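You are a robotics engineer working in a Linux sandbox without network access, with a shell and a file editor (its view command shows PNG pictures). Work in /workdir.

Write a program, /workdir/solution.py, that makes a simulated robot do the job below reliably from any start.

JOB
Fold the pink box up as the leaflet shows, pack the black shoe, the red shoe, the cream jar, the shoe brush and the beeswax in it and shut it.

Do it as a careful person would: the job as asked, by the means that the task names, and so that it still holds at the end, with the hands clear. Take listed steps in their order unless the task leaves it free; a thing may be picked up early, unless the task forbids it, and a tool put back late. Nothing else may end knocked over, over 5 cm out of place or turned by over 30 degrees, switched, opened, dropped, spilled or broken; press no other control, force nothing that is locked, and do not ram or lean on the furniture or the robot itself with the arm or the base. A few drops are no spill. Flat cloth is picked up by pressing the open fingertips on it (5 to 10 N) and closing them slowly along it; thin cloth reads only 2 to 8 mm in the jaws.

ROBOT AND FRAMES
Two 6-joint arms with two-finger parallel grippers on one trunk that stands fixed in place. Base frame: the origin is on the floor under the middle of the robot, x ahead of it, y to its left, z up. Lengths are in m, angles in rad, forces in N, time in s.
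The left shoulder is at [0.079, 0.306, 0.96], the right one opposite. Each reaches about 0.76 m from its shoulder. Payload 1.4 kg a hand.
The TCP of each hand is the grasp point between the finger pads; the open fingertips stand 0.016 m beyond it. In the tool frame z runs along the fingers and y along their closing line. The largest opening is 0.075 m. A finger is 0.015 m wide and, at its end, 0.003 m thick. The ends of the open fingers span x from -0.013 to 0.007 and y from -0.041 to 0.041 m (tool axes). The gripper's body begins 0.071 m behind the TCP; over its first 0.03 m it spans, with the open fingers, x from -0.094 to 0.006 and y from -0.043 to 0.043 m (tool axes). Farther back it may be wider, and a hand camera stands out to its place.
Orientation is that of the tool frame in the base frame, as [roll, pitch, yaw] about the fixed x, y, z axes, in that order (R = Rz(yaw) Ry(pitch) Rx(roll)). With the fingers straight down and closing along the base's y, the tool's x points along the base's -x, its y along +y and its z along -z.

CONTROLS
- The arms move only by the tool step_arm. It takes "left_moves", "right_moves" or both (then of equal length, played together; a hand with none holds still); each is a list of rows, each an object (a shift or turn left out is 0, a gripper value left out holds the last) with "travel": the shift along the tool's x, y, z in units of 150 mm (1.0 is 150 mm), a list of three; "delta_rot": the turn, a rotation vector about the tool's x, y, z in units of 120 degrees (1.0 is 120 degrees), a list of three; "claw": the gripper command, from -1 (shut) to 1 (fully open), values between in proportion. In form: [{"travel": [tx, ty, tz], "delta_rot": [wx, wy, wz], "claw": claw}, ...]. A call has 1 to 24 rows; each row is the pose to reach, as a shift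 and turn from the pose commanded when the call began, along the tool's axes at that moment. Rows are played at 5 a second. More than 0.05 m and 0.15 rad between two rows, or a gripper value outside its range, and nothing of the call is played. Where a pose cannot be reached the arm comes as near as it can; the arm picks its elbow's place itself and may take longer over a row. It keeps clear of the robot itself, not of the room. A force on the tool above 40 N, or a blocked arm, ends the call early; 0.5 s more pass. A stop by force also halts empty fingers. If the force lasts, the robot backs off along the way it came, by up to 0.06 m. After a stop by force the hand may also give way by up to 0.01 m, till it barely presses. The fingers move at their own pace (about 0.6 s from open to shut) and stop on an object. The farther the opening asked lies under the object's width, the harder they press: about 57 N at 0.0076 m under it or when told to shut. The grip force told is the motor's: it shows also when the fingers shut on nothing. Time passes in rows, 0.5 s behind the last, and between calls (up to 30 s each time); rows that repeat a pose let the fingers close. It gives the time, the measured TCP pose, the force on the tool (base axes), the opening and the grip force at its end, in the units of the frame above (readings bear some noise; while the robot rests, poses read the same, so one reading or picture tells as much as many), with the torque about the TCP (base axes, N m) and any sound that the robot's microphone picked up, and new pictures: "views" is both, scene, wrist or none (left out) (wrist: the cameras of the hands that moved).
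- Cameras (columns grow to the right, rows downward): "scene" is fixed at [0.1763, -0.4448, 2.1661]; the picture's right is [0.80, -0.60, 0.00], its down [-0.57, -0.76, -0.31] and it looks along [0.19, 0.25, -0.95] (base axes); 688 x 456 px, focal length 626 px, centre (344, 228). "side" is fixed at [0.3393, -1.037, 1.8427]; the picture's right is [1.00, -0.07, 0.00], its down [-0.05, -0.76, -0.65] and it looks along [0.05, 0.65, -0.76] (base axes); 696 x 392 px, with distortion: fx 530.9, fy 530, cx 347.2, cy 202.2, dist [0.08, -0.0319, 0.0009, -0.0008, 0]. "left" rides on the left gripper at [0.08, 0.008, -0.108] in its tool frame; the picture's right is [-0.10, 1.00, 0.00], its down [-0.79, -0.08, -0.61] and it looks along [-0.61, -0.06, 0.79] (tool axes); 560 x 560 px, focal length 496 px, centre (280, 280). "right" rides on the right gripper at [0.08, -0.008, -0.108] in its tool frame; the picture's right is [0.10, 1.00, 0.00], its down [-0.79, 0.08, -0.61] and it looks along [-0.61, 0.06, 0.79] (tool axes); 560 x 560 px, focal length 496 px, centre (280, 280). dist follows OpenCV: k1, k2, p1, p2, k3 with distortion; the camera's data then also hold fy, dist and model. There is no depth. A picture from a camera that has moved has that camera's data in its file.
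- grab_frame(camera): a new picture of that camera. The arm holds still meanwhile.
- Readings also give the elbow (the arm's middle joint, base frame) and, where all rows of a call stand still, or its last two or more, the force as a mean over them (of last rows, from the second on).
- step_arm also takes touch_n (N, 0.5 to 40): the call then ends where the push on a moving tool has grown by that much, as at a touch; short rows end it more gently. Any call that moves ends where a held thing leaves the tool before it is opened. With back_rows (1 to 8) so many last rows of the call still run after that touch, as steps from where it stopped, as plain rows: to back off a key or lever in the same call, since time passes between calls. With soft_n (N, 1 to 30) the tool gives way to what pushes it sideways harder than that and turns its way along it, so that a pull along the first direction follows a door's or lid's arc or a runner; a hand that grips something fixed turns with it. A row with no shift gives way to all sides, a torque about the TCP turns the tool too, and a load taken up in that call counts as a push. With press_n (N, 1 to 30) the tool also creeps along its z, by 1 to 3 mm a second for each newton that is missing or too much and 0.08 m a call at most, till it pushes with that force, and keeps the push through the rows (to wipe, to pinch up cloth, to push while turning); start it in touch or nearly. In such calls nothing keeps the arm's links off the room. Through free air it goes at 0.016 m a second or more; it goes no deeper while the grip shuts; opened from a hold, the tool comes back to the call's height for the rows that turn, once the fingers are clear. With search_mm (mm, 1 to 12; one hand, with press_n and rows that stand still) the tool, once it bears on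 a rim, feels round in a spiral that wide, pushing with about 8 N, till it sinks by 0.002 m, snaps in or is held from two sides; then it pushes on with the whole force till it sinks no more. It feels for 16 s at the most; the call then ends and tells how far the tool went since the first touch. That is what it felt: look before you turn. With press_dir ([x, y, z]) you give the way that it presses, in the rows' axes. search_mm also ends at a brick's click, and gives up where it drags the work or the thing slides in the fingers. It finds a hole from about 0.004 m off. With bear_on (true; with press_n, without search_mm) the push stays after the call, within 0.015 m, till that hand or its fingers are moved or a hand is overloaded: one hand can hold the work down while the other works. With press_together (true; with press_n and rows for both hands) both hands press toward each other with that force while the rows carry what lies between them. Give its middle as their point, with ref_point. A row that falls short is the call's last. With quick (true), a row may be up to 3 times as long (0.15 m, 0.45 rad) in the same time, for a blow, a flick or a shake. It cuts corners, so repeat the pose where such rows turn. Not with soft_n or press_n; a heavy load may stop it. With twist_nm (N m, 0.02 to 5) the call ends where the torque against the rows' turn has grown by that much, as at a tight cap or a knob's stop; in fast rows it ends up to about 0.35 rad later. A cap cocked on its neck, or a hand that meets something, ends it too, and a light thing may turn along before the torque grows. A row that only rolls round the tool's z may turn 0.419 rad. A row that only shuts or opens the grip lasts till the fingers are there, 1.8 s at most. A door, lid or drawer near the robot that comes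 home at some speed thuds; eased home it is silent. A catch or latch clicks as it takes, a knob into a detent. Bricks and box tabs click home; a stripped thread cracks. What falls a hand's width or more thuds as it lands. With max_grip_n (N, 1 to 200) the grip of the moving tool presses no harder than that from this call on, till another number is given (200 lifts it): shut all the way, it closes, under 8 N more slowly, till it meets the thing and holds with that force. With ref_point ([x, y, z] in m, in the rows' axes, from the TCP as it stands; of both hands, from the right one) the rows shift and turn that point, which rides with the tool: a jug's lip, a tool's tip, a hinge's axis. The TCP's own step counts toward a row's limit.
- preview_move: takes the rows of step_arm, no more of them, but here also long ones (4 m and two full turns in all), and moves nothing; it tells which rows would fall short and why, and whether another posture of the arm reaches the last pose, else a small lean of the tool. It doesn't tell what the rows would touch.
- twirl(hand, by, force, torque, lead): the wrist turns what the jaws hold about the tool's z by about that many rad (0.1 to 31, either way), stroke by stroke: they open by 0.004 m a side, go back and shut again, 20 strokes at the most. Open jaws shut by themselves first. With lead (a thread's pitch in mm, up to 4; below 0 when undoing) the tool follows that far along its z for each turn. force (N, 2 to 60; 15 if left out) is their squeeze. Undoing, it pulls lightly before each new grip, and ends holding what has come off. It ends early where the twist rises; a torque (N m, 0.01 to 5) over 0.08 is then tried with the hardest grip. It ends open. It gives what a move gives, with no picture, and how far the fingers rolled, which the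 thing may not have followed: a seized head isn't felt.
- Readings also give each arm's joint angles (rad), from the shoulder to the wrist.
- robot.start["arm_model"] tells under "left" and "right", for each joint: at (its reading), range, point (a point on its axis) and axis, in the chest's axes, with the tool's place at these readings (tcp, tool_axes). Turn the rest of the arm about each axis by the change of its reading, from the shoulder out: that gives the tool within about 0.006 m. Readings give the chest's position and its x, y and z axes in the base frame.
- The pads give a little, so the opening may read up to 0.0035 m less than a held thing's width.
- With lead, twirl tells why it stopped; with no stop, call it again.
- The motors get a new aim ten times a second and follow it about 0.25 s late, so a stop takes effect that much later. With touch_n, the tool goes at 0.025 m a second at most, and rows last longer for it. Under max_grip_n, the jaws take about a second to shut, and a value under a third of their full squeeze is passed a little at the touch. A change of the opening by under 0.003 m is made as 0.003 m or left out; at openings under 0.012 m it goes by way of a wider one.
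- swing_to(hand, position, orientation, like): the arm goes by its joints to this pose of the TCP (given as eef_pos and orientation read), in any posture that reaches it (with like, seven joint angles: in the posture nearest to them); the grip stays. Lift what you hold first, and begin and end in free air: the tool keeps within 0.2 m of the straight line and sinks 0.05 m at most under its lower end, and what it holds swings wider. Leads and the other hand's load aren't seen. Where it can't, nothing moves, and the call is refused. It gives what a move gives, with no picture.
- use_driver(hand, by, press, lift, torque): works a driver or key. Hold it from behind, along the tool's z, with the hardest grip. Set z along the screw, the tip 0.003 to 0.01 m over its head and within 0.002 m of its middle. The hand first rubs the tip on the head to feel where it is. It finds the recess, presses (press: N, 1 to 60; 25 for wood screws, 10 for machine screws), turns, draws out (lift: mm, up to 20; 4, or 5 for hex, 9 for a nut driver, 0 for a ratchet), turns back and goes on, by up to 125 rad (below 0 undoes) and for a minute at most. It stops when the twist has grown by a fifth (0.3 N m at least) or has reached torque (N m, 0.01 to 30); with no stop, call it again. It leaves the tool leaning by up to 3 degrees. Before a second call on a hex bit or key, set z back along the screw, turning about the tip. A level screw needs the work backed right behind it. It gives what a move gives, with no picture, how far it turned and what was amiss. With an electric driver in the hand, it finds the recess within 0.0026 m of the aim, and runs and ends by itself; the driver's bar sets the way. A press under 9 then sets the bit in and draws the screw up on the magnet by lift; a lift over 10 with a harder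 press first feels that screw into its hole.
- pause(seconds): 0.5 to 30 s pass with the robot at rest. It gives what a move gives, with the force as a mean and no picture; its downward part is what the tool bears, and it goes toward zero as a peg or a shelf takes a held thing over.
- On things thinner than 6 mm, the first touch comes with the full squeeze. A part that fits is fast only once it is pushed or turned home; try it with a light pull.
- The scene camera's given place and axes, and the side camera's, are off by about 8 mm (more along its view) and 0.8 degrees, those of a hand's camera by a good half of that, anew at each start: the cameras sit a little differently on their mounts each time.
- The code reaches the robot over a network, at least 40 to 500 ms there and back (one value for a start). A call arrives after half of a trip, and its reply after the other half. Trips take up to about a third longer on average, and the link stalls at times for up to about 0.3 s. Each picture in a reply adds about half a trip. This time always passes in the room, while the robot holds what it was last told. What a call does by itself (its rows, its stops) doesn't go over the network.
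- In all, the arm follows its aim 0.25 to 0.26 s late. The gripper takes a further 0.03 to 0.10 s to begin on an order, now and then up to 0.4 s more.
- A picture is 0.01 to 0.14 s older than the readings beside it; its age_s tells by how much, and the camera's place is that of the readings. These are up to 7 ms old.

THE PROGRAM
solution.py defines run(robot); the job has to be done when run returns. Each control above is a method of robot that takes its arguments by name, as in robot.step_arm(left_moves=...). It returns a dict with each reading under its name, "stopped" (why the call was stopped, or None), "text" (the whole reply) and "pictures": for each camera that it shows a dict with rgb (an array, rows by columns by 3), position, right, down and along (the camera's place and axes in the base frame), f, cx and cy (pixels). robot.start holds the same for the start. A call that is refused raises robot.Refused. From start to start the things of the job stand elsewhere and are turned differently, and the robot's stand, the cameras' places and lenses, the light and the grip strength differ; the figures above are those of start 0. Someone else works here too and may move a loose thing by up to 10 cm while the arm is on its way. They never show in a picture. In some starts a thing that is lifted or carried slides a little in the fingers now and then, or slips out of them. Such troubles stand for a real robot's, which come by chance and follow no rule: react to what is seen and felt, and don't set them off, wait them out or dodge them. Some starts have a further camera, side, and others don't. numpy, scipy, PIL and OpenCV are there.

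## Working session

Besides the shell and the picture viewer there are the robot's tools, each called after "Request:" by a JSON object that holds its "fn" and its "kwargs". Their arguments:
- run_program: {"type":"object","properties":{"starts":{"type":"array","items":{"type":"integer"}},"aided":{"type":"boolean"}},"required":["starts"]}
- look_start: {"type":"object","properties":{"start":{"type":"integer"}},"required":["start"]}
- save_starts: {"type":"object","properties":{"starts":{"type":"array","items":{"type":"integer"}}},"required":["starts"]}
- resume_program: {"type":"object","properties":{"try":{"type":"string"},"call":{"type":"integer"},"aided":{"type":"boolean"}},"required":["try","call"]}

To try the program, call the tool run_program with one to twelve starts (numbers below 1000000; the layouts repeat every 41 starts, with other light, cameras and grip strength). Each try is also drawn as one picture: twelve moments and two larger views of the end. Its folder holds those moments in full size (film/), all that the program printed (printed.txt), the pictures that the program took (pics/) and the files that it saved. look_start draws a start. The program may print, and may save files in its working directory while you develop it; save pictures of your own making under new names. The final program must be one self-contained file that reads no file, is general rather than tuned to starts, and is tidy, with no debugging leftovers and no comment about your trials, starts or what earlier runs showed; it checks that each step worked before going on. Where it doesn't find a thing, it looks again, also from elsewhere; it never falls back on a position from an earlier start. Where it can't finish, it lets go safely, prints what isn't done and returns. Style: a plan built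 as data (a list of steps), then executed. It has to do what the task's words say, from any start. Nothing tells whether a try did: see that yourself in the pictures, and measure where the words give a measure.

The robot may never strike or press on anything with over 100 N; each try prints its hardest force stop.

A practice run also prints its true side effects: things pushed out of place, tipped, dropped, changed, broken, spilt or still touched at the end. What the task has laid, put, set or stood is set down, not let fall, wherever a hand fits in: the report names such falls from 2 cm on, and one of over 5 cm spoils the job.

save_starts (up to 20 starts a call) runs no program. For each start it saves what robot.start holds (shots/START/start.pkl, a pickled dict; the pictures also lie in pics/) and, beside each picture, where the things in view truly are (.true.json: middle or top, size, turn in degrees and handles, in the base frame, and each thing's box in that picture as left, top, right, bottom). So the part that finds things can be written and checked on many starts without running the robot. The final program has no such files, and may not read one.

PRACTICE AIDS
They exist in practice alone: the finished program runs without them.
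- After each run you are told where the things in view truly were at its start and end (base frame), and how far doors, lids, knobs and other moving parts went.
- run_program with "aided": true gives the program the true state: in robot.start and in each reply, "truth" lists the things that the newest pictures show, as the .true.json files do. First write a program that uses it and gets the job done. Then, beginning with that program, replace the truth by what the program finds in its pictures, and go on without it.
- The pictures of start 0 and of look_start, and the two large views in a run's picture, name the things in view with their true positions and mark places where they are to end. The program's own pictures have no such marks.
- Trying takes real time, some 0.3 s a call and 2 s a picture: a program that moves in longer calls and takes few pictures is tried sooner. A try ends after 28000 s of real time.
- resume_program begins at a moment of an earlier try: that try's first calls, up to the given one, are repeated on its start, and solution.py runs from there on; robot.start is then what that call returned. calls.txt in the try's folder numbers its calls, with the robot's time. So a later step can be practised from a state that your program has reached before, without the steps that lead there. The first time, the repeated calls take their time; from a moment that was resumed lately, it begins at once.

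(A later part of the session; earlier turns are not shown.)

```bash
cd /workdir; ls; wc -l src/*.py
```

```text
__pycache__
dev.py
dry.py
dryrun.py
fit1.py
fit2.py
lib0.py
lib1.py
lib2.py
log.pkl
maps.py
mk.sh
mont.py
off1.py
off2.py
off3.py
off4.py
off5.py
old
pics
runs
scan1.py
scan2.py
shots
solution.py
src
start0
t0.py
t1.py
t2.py
t3.py
tab.py
top.py
v
vdev.py
x1.py
x2.py
x3.py
x4.py
x5.py
y1.py
y10.py
y11.py
y2.py
y3.py
y4.py
y5.py
y6.py
y7.py
y8.py
y9.py
  249 src/a_geom.py
   93 src/b_box.py
  193 src/c_arm.py
  283 src/d_see.py
  122 src/d_things.py
  166 src/e_start.py
  169 src/f_plan.py
  314 src/g_fold.py
   50 src/h_move.py
   47 src/i_shut.py
   79 src/j_pack.py
 1765 total
```

```bash
cd /workdir; cat src/a_geom.py src/b_box.py
```

```text
"""Fold the pink box from its flat blank, pack five things into it and shut it.

Lengths are in mm and poses are 4x4 matrices. Angles are in degrees, but for joint angles (rad).
The geometry works on whole arrays of poses at once.
"""
import contextlib
import copy
import functools
import itertools
import re

import cv2
import numpy as np
from scipy.ndimage import map_coordinates, maximum_filter1d
from scipy.spatial import cKDTree
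from scipy.spatial.transform import Rotation

HANDS = ("left", "right")
OTHER = {"left": "right", "right": "left"}
SIDE = {"left": 1, "right": -1}
TABLE = 740.0
ENDS = ("left", "right")
NOTHING = np.zeros((0, 3))
THINGS = {"black shoe": (112, 45, 30), "red shoe": (112, 45, 30), "cream jar": (44, 44, 30),
          "shoe brush": (85, 26, 26), "beeswax": (50, 30, 22)}


class Stuck(Exception):
    """A step cannot be finished."""


# ---------------------------------------------------------------- poses

def sin(degrees):
    return np.sin(np.radians(degrees))


def cos(degrees):
    return np.cos(np.radians(degrees))


def bearing(x, y):
    return np.degrees(np.arctan2(y, x))


def wrap(degrees, period=360.0):
    return (degrees + period / 2) % period - period / 2


def length(vectors):
    return np.linalg.norm(vectors, axis=-1)


def unit(vectors):
    return vectors / (length(vectors)[..., None] + 1e-12)


def shift(x=0.0, y=0.0, z=0.0):
    pose = np.zeros(np.broadcast(x, y, z).shape + (1, 1)) + np.eye(4)
    pose[..., 0, 3], pose[..., 1, 3], pose[..., 2, 3] = x, y, z
    return pose


def _about(i, j, degrees):
    pose = np.zeros(np.shape(degrees) + (1, 1)) + np.eye(4)
    pose[..., i, i] = pose[..., j, j] = cos(degrees)
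    pose[..., j, i] = sin(degrees)
    pose[..., i, j] = -pose[..., j, i]
    return pose


def rx(degrees):
    return _about(1, 2, degrees)


def ry(degrees):
    return _about(2, 0, degrees)


def rz(degrees):
    return _about(0, 1, degrees)


def pose_of(axes, position=(0, 0, 0)):
    pose = shift(*position)
    pose[:3, :3] = axes
    return pose


def nudge(six):
    """The pose of a shift (mm) and a rotation vector (degrees)."""
    return pose_of(cv2.Rodrigues(np.radians(six[3:6]))[0], six[:3])


def inverse(pose):
    result = pose.copy()
    result[..., :3, :3] = pose[..., :3, :3].swapaxes(-1, -2)
    result[..., :3, 3:] = -result[..., :3, :3] @ pose[..., :3, 3:]
    return result


def apply(pose, points):
    offset = pose[..., :3, 3]
    return np.asarray(points, float) @ pose[..., :3, :3].swapaxes(-1, -2) + (offset if np.ndim(points) == 1 else offset[..., None, :])


def turn_of(pose):
    return Rotation.from_matrix(pose[:3, :3]).as_rotvec(degrees=True)


def blend(a, b, share):
    step = inverse(a) @ b
    return a @ nudge(np.r_[step[:3, 3], turn_of(step)] * share)


def box_at(x, y, yaw):
    return shift(x, y, TABLE) @ rz(yaw)


def place_of(pose):
    return np.array([*pose[:2, 3], bearing(*pose[:2, 0])])


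def apart(this, that, period=360):
    """How far two things on the table are from each other, in mm and in degrees."""
    step = place_of(this) - place_of(that)
    return np.array([length(step[:2]), abs(wrap(step[2], period))])


def grid(*axes):
    return np.array(list(itertools.product(*axes)), float)


# ---------------------------------------------------------------- kinematics

DOWN = ry(180)                      # fingers straight down, closing along y
TIP = 16.0                          # the fingertips' place along the tool's z
OPEN = 75.0
UPPER_ARM, FOREARM, FOREARM_DROP, WRIST = 264.0, 245.0, 60.0, 74.0
LOWER_ARM, ELBOW_ZERO = np.hypot(FOREARM, FOREARM_DROP), 90 - bearing(FOREARM, FOREARM_DROP)
FOOT = {hand: shift(60, 300 * SIDE[hand], 960) for hand in HANDS}
LINK_STEPS = (shift(), shift(20), shift(z=UPPER_ARM), shift(FOREARM, 0, FOREARM_DROP), shift(WRIST), shift())
FLANGE = ry(90) @ shift(44.0, 0, 166.4)
AXES = (2, 1, 1, 1, 2, 0)
LOW = np.array([-2.58, -1.536, -1.536, -1.536, -1.536, -2.059])
HIGH = np.array([2.58, 2.059, 1.483, 1.536, 1.536, 2.059])
STIFFNESS = np.array([80e3, 80e3, 80e3, 10e3, 10e3, 10e3])      # N mm / rad
FLEX = np.array([0.5, 0.5, 1.0, 15.0, 15.0, 15.0]) * 1e-6       # rad / N mm, unseen by the motors
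LOAD_FLEX = 0.4 * FLEX
FRICTION = np.array([0.004, 0.0045, 0.004, 0.005, 0.005, 0.005])  # rad by which a joint trails
LINK_WEIGHTS = ((1, (0, 0, 132), 12.8), (2, (122, 0, 30), 9.8), (3, (0, 0, 0), 4.4),
                (4, (0, 0, 0), 3.9), (6, (-30, 0, -100), 7.4))


def links(hand, q):
    """The frames of the six joints and of the tool."""
    frames, frame = [], FOOT[hand]
    for step, axis, angle in zip(LINK_STEPS, AXES, np.moveaxis(np.degrees(q), -1, 0)):
        frame = frame @ step @ (rx, ry, rz)[axis](angle)
        frames.append(frame)
    return frames + [frame @ FLANGE]


def forward(hand, q):
    return links(hand, q)[6]


def solve(hand, pose):
    """The joint angles for a tool pose."""
    wrist = inverse(FOOT[hand]) @ pose @ inverse(FLANGE)
    x, y, z = np.moveaxis(wrist[..., :3, 3], -1, 0)
    swivel = bearing(x, y)
    axes = rz(-swivel) @ wrist
    pitch, yaw = bearing(axes[..., 0, 0], -axes[..., 2, 0]), np.degrees(np.arcsin(np.clip(axes[..., 1, 0], -1, 1)))
    rest = rz(-yaw) @ ry(-pitch) @ axes
    out, up = np.hypot(x, y) - 20 - WRIST * cos(pitch), z + WRIST * sin(pitch)
    bend = np.degrees(np.arccos(np.clip((out ** 2 + up ** 2 - UPPER_ARM ** 2 - LOWER_ARM ** 2) / (2 * UPPER_ARM * LOWER_ARM), -1, 1)))
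    shoulder, elbow = bearing(up, out) - bearing(UPPER_ARM + LOWER_ARM * cos(bend), LOWER_ARM * sin(bend)), bend - ELBOW_ZERO
    return np.radians(np.stack([swivel, shoulder, elbow, wrap(pitch - shoulder - elbow), yaw,
                                bearing(rest[..., 1, 1], rest[..., 2, 1])], -1))


def slack(q):
    """How far joint angles lie inside the arm's limits, in mm or in hundredths of a radian; below 0 is out of reach."""
    bend = np.maximum(np.degrees(q[..., 2]) + ELBOW_ZERO, 0)
    span = np.hypot(UPPER_ARM + LOWER_ARM * cos(bend), LOWER_ARM * sin(bend))
    return np.minimum(100 * np.minimum(q - LOW, HIGH - q).min(-1), UPPER_ARM + LOWER_ARM - 4 - span)


def torques(frames, point, force):
    """The joint torques with which the arm exerts a force at a point."""
    origins = np.stack([frame[..., :3, 3] for frame in frames[:6]], -2)
    axes = np.stack([frame[..., :3, axis] for frame, axis in zip(frames, AXES)], -2)
    return (np.cross(point[..., None, :] - origins, np.asarray(force)[..., None, :]) * axes).sum(-1)


def sag(frames):
    """How far the links bend beyond the motors under their own weight."""
    return FLEX * sum(torques(frames, apply(frames[link], centre), (0, 0, -weight)) * (np.arange(6) <= link)
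                      for link, centre, weight in LINK_WEIGHTS)


# The arm as balls (centre and radius), link by link. The jaws' balls are counted from the pad.
JAW_BALLS = np.array([(7, 1, 9, 0), (-15, 19, -19, 0), (-65, 32, -50, 0), (16, 9, -53, 2)])
LINK_BALLS = {6: np.array([(-93, 50, -69, 1), (-93, -50, -69, 1), (-59, 50, -92, 0), (-59, -50, -92, 0), (-12, 48, -81, 0),
                           (-12, -48, -81, 0), (-103, 0, -84, 2), (-28, 0, -133, 26), (-40, 0, -165, 28), (-54, 0, -153, 30),
                           (10, 0, -118, 0), (47, 0, -128, 2), (87, 0, -125, 9)]),
              4: np.array([(-4, 0, -16, 33)]),
              3: np.array([(10, 0, 0, 52), (78, 0, 60, 37), (57, 0, 59, 36), (-5, 29, 7, 26), (-5, -29, 7, 26), (72, 0, 38, 34)]),
              2: np.array([(212, 0, 52, 43), (175, 0, 53, 36), (143, 0, 75, 41), (100, 0, 59, 33), (25, 0, 68, 80), (-4, 0, 2, 62)])}
RADII = np.concatenate([JAW_BALLS, JAW_BALLS, *LINK_BALLS.values()])[:, 3].astype(np.float32)
BEHIND_HAND = slice(2 * len(JAW_BALLS) + len(LINK_BALLS[6]), None)
BEAM = np.array([(-100, -430, 782), (166, 430, 870)])           # it carries the arms


def balls(frames, gap):
    jaw = JAW_BALLS[:, :3] + np.multiply.outer(gap, [(0, 0.5, 0)])
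    return np.concatenate([apply(frames[6], jaw), apply(frames[6], jaw * (1, -1, 1))]
                          + [apply(frames[link], group[:, :3]) for link, group in LINK_BALLS.items()], -2).astype(np.float32)


def beam_distance(points):
    return length(np.maximum(np.maximum(BEAM[0] - points, points - BEAM[1]), 0))


# The hand more finely: a finger's far edge and thickness along the tool's z, and the blocks behind the fingers.
FINGER_Z, FINGER_EDGE, FINGER_BACK = (-40, -31, -12, TIP), (-94, -45, -27, -6.3), (24, 15.4, 7.5, 2.7)
BLOCKS = np.array([((-94, -45, -90), (7, 45, -62)), ((-76, -32, -200), (-12, 32, -85)), ((0, -20, -138), (98, 20, -104))])


def hand_clearance(tool, gap, points):
    """How far the hand is from the nearest of the points."""
    if not len(points):
        return np.full(np.shape(gap), np.inf)
    x, y, z = np.moveaxis(apply(inverse(tool), points).astype(np.float32), -1, 0)
    aside = abs(y) - np.asarray(gap)[..., None] / 2
    parts = [(0.75 * (np.interp(z, FINGER_Z, FINGER_EDGE) - x), x - 6.6, -aside, aside - np.interp(z, FINGER_Z, FINGER_BACK), z - TIP, -70 - z)]
    parts += [(low[0] - x, x - high[0], abs(y) - high[1], low[2] - z, z - high[2]) for low, high in BLOCKS.astype(np.float32)]
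    return np.min([functools.reduce(np.maximum, sides).min(-1) for sides in parts], 0)


def hand_bottom(tool, gap):
    """The height of the hand's lowest point, its fingers aside."""
    up = tool[..., 2, :3]
    knuckles = np.minimum(-94 * up[..., 0], 6.6 * up[..., 0]) - abs(up[..., 1]) * (gap / 2 + 24) - 40 * up[..., 2]
    blocks = (BLOCKS * up[..., None, None, :]).min(-2).sum(-1).min(-1)
    return tool[..., 2, 3] + np.minimum(knuckles, blocks)


# ---------------------------------------------------------------- the blank

CARD = 3.0


def _mirrored(half):
    return half + [(-x, y) for x, y in reversed(half)]


def _panels():
    """name: (parent, a point of the crease, bearing away from the crease, outline), all in the flat blank."""
    panels = {
        "base": (None, None, None, _mirrored([(121.5, -70.7), (121.5, 67.4)])),
        "front wall": ("base", (0, -70.7), -90, _mirrored([(121.7, -111.8), (121.7, -70.7)])),
        "wall top": ("front wall", (0, -111.8), -90, _mirrored([(119, -118.4), (119, -111.8)])),
        "inner wall": ("wall top", (0, -118.4), -90, _mirrored([(116.1, -158.3), (119, -118.4)])),
        "back wall": ("base", (0, 67.4), 90, _mirrored([(121.7, 67.4), (121.7, 108.5)])),
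        "lid": ("back wall", (0, 108.5), 90, _mirrored([(117.4, 108.5), (117.4, 236.6)])),
        "lid flap": ("lid", (0, 236.6), 90, _mirrored([(111.9, 236.6), (100.7, 269.1)])),
    }
    for end, sign in (("left", -1), ("right", 1)):
        outward = 90 - 90 * sign
        for name, parent, crease, away, outline in (
                ("side", "base", (121.5, -1.8), outward, [(121.5, -67.4), (162.6, -67.4), (162.6, 63.8), (121.5, 63.8)]),
                ("front ear", end + " side", (142.8, -67.4), -90,
                 [(124.7, -121.2), (150.9, -121.2), (160.9, -101), (160.9, -67.4), (124.7, -67.4)]),
                ("back ear", end + " side", (142.8, 63.8), 90,
                 [(124.7, 63.8), (160.9, 63.8), (160.9, 92), (150.9, 112.2), (124.7, 112.2)]),
                ("wing", "lid", (117.4, 183.0), outward,
                 [(117.4, 114.3), (124.5, 116), (131, 120.7), (138.5, 129.2), (150.3, 149.4), (150.3, 216.9), (117.4, 229.7)]),
                ("tab", "inner wall", None, None, [(50.6, -161.2), (82.5, -161.2), (84.5, -158.3), (48.6, -158.3)])):
            panels[f"{end} {name}"] = (parent, crease and (sign * crease[0], crease[1]), away,
                                       [(sign * x, y) for x, y in outline[::sign]])
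    return panels


PANELS = _panels()
HINGES = [name for name, panel in PANELS.items() if panel[1]]
CREASE = {name: shift(*PANELS[name][1], CARD / 2) @ rz(PANELS[name][2]) for name in HINGES}
UNCREASE = {name: inverse(frame) for name, frame in CREASE.items()}


def _rim(outline, spacing=4.0):
    """Points along a counter-clockwise outline at mid thickness, and the outline's direction there."""
    points, directions = [], []
    for a, b in zip(outline, outline[1:] + outline[:1]):
        a, b = np.array([*a, CARD / 2]), np.array([*b, CARD / 2])
        count = int(length(b - a) // spacing)
        points += [a + (b - a) * (i + 0.5) / count for i in range(count)]
        directions += [unit(b - a)] * count
    return np.array(points), np.array(directions)


RIMS = {name: _rim(panel[3]) for name, panel in PANELS.items()}
SLABS = {name: np.array([(x, y, z) for x, y in panel[3] for z in (0, CARD)]) for name, panel in PANELS.items()}
FACES = {name: rim[0][::2] for name, rim in RIMS.items()}
FACES["lid"] = np.r_[FACES["lid"], grid(range(-102, 103, 17), range(124, 222, 16), [CARD / 2])]


def unfold(box, angles):
    """The pose that carries each panel from the flat blank to its place."""
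    poses = {}
    for name, (parent, crease, _, _) in PANELS.items():
        poses[name] = poses[parent] if parent else box
        if crease:
            poses[name] = poses[name] @ CREASE[name] @ ry(-angles[name]) @ UNCREASE[name]
    return poses


def crease_frame(angles, name):
    return unfold(np.eye(4), angles)[PANELS[name][0]] @ CREASE[name]


def family(*names):
    """Panels with all that hangs on them."""
    children = [child for child, panel in PANELS.items() if panel[0] in names]
    return [*names, *family(*children)] if names else []


def surface(angles, without=(), lowest=12.0):
    """Points on the panels that stand off the table, in the box's frame."""
    parts = [apply(pose, FACES[name]) for name, pose in unfold(np.eye(4), angles).items() if name not in without]
    points = np.concatenate(parts)
    return points[points[:, 2] > lowest]


def thing_points(name):
    long, wide, high = THINGS[name]
    points = grid(np.linspace(-long / 2, long / 2, long // 9), np.linspace(-wide / 2, wide / 2, wide // 9), (2, high / 2, high))
    return points[length(points[:, :2]) < long / 2 + 2] if long == wide else points
```

```bash
cd /workdir; cat src/c_arm.py
```

```text
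# ---------------------------------------------------------------- arms

class Pose:
    """Where the tool is to be: its true pose, the jaws' opening and the force it exerts at a point of the tool."""

    def __init__(self, tool, gap=None, force=(0, 0, 0), at=(0, 0, TIP)):
        self.tool, self.gap = tool, gap
        self.force, self.at = np.array(force, float), np.array(at, float)

    def toward(self, other, share):
        gap = None if other.gap is None else self.gap + (other.gap - self.gap) * share
        at = other.at if other.force.any() else self.at
        return Pose(blend(self.tool, other.tool, share), gap, self.force + (other.force - self.force) * share, at)

    def moved(self, frame):
        return Pose(frame @ self.tool, self.gap, self.force @ frame[:3, :3].T, self.at)

    def point(self, tool=None):
        return apply(self.tool if tool is None else tool, self.at[..., None, :])[..., 0, :]

    def __getitem__(self, index):
        return Pose(self.tool[index], self.gap[index], self.force[index], self.at[index])


def stack(poses):
    """Many poses as one that holds arrays."""
    return Pose(*(np.array([getattr(pose, name) for pose in poses], float) for name in ("tool", "gap", "force", "at")))


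class Arm:
    """One arm, steered in true poses: its calibration, give under load and friction are made up for."""

    def __init__(self, cell, hand):
        self.cell, self.hand, self.calibrated, self.load = cell, hand, False, None
        self.goal = Pose(np.eye(4), self.gap())
        self.resume()

    def reading(self, name):
        return self.cell.readings[f"{self.hand}_{name}"]

    def read_pose(self):
        return pose_of(Rotation.from_euler("xyz", self.reading("orientation")).as_matrix(),
                       np.array(self.reading("eef_pos")) * 1000)

    def joints(self):
        return solve(self.hand, self.read_pose())

    def gap(self):
        return self.reading("finger_gap") * 1000

    def force(self):
        return np.array(self.reading("ft_force"))

    def bent_joints(self):
        """The joint angles with the links' bend under their weight and under the force asked for."""
        q = self.joints()
        frames = links(self.hand, q)
        return q + sag(frames) - LOAD_FLEX * torques(frames, self.goal.point(frames[6]), self.goal.force)

    def tool(self):
        world = self.cell.world
        return world.stand(self.hand) @ forward(self.hand, self.bent_joints() + world.offsets(self.hand))

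    def push(self):
        """The force that the tool exerts, from how far its joints give way."""
        q = self.joints()
        frames = links(self.hand, q)
        give = (torques(frames, self.goal.point(frames[6]), np.eye(3)) / STIFFNESS).T
        return np.linalg.lstsq(give, self.command - self.trail - self.trim - q, rcond=None)[0]

    def plan(self, pose):
        """The readings to expect at a pose, the command that gives them, and the margin to the arm's limits."""
        q = solve(self.hand, inverse(self.cell.world.stand(self.hand)) @ pose.tool)
        frames = links(self.hand, q)
        load = torques(frames, pose.point(frames[6]), pose.force)
        expected = q - self.cell.world.offsets(self.hand) - sag(frames) + LOAD_FLEX * load
        command = expected + load / STIFFNESS
        return expected, command, np.minimum(slack(q), slack(command))

    def swing(self, pose):
        """Go by the joints to a pose in free air."""
        expected, command, margin = self.plan(pose)
        if margin < 0:
            raise Stuck(f"the {self.hand} arm cannot reach its place")
        target, sign = forward(self.hand, command), -SIDE[self.hand]
        like = [sign * command[0], command[1], 0.0, command[2] + np.pi / 2, command[3],
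                np.pi / 2 - sign * command[4], sign * command[5]]
        self.cell.call("swing_to", hand=self.hand, position=(target[:3, 3] / 1000).tolist(),
                       orientation=Rotation.from_matrix(target[:3, :3]).as_euler("xyz").tolist(),
                       like=[float(angle) for angle in like])
        self.goal = Pose(pose.tool, self.goal.gap)
        self.command, self.aim = command, command
        self.trail, self.trim = np.zeros(6), np.zeros(6)
        if pose.gap is not None and abs(pose.gap - self.goal.gap) > 0.5:
            self.move(pose)

    def row_count(self, before, after, step, turn):
        """How many rows the way between two poses takes."""
        _, commands, margins = self.plan(stack([before, after]))
        if margins[1] < 0:
            raise Stuck(f"the {self.hand} arm cannot reach its place")
        way = inverse(forward(self.hand, commands[0])) @ forward(self.hand, commands[1])
        return int(max(length(way[:3, 3]) / step, length(turn_of(way)) / turn)) + 1

    def encode(self, rows):
        """The rows of one call of step_arm; each joint is led by as much as its friction holds it back."""
        origin, moves = inverse(forward(self.hand, self.command)), []
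        for pose, aim in zip(rows, self.plan(stack(rows))[1]):
            self.trail = np.clip(self.trail + 2 * (aim - self.aim), -FRICTION, FRICTION)
            self.goal, self.aim = pose, aim
            self.command = np.clip(aim + self.trail + self.trim, LOW + 0.003, HIGH - 0.003)
            way = origin @ forward(self.hand, self.command)
            moves.append({"travel": (way[:3, 3] / 150).tolist(), "delta_rot": (turn_of(way) / 120).tolist(),
                          "claw": float(np.clip(2 * pose.gap / OPEN - 1, -1, 1))})
        return moves

    def move(self, *poses, **options):
        self.cell.move({self: poses}, **options)

    def settle(self, within=0.8):
        """Trim the command in free air till the fingertips stand where they should."""
        for _ in range(4):
            miss = inverse(self.goal.tool) @ self.tool()
            if np.linalg.norm(apply(miss, (0, 0, TIP)) - (0, 0, TIP)) < within and np.linalg.norm(turn_of(miss)) < 0.5:
                return
            error = self.plan(self.goal)[0] - self.joints()
            self.trail = np.clip(self.trail + 4 * error, -FRICTION, FRICTION)
            self.trim = np.clip(self.trim + 0.7 * error, -0.012, 0.012)
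            self.move(self.goal)

    def resume(self):
        """Take the arm's measured place as its command, after a call that ended short."""
        self.goal = Pose(np.eye(4), self.goal.gap)
        self.goal.tool = self.tool()
        self.command, self.aim = self.joints(), self.joints()
        self.trail, self.trim = np.zeros(6), np.zeros(6)


class Cell:
    """The robot, its latest readings and what is known of its surroundings."""

    def __init__(self, robot):
        self.robot, self.readings = robot, robot.start
        self.world = World()
        self.near_edge, self.left_edge = 0.0, 1000.0
        self.fixtures, self.things, self.packed = NOTHING, {}, {}
        self.clicks, self.setbacks = 0, []
        self.arms = {hand: Arm(self, hand) for hand in HANDS}

    def inside_table(self, points):
        return np.minimum(points[..., 0] - self.near_edge, self.left_edge - points[..., 1])

    def obstacles(self, without=None, box=None):
        """Points on all that stands on the table, with the box where it is or at another pose."""
        box = self.world.box() if box is None else box
        poses = {**self.things, **{name: box @ pose for name, pose in self.packed.items()}}
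        return np.concatenate([self.fixtures, apply(box, surface(self.world.angles()))]
                              + [apply(pose, thing_points(name)) for name, pose in poses.items() if name != without])

    def call(self, name, **arguments):
        reply = getattr(self.robot, name)(**arguments)
        if "left_eef_pos" in reply:
            self.readings = reply
        self.clicks += sum(line.count("click") for line in reply["text"].splitlines() if line.startswith("heard"))
        return reply

    def move(self, ways, step=25.0, turn=6.0, holding=False, **options):
        """Move one arm, or both in step, through poses. A slip from the jaws is a fault only while holding."""
        rows = {arm: [arm.goal] for arm in ways}
        for poses in zip(*ways.values()):
            ends = {arm: Pose(pose.tool, rows[arm][-1].gap if pose.gap is None else pose.gap, pose.force, pose.at)
                    for arm, pose in zip(ways, poses)}
            count = max(arm.row_count(rows[arm][-1], end, step, turn) for arm, end in ends.items())
            for arm, end in ends.items():
                rows[arm] += [rows[arm][-1].toward(end, (i + 1) / count) for i in range(count)]
        count = len(next(iter(rows.values())))
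        for first in range(1, count, 24):
            kept = {arm: arm.goal for arm in self.arms.values()}
            reply = self.call("step_arm", **{f"{arm.hand}_moves": arm.encode(way[first:first + 24]) for arm, way in rows.items()}, **options)
            if reply["stopped"] or "out of reach" in reply["text"]:
                for arm in self.arms.values():
                    arm.resume()
                row = re.search(r"stopped in row (\d+)", reply["text"])
                if holding or not row or "left the tool" not in (reply["stopped"] or ""):
                    raise Stuck(f"a move was cut short ({reply['stopped'] or 'out of reach'})")
                rest = first + int(row[1]) - 1
                return self.move({arm: rows.get(arm, [goal] * count)[rest:] for arm, goal in kept.items()}, step, turn, **options)

    def look(self, camera):
        picture = self.call("grab_frame", camera=camera)["pictures"][camera]
        return View(camera, picture, self.arms.get(camera))
```

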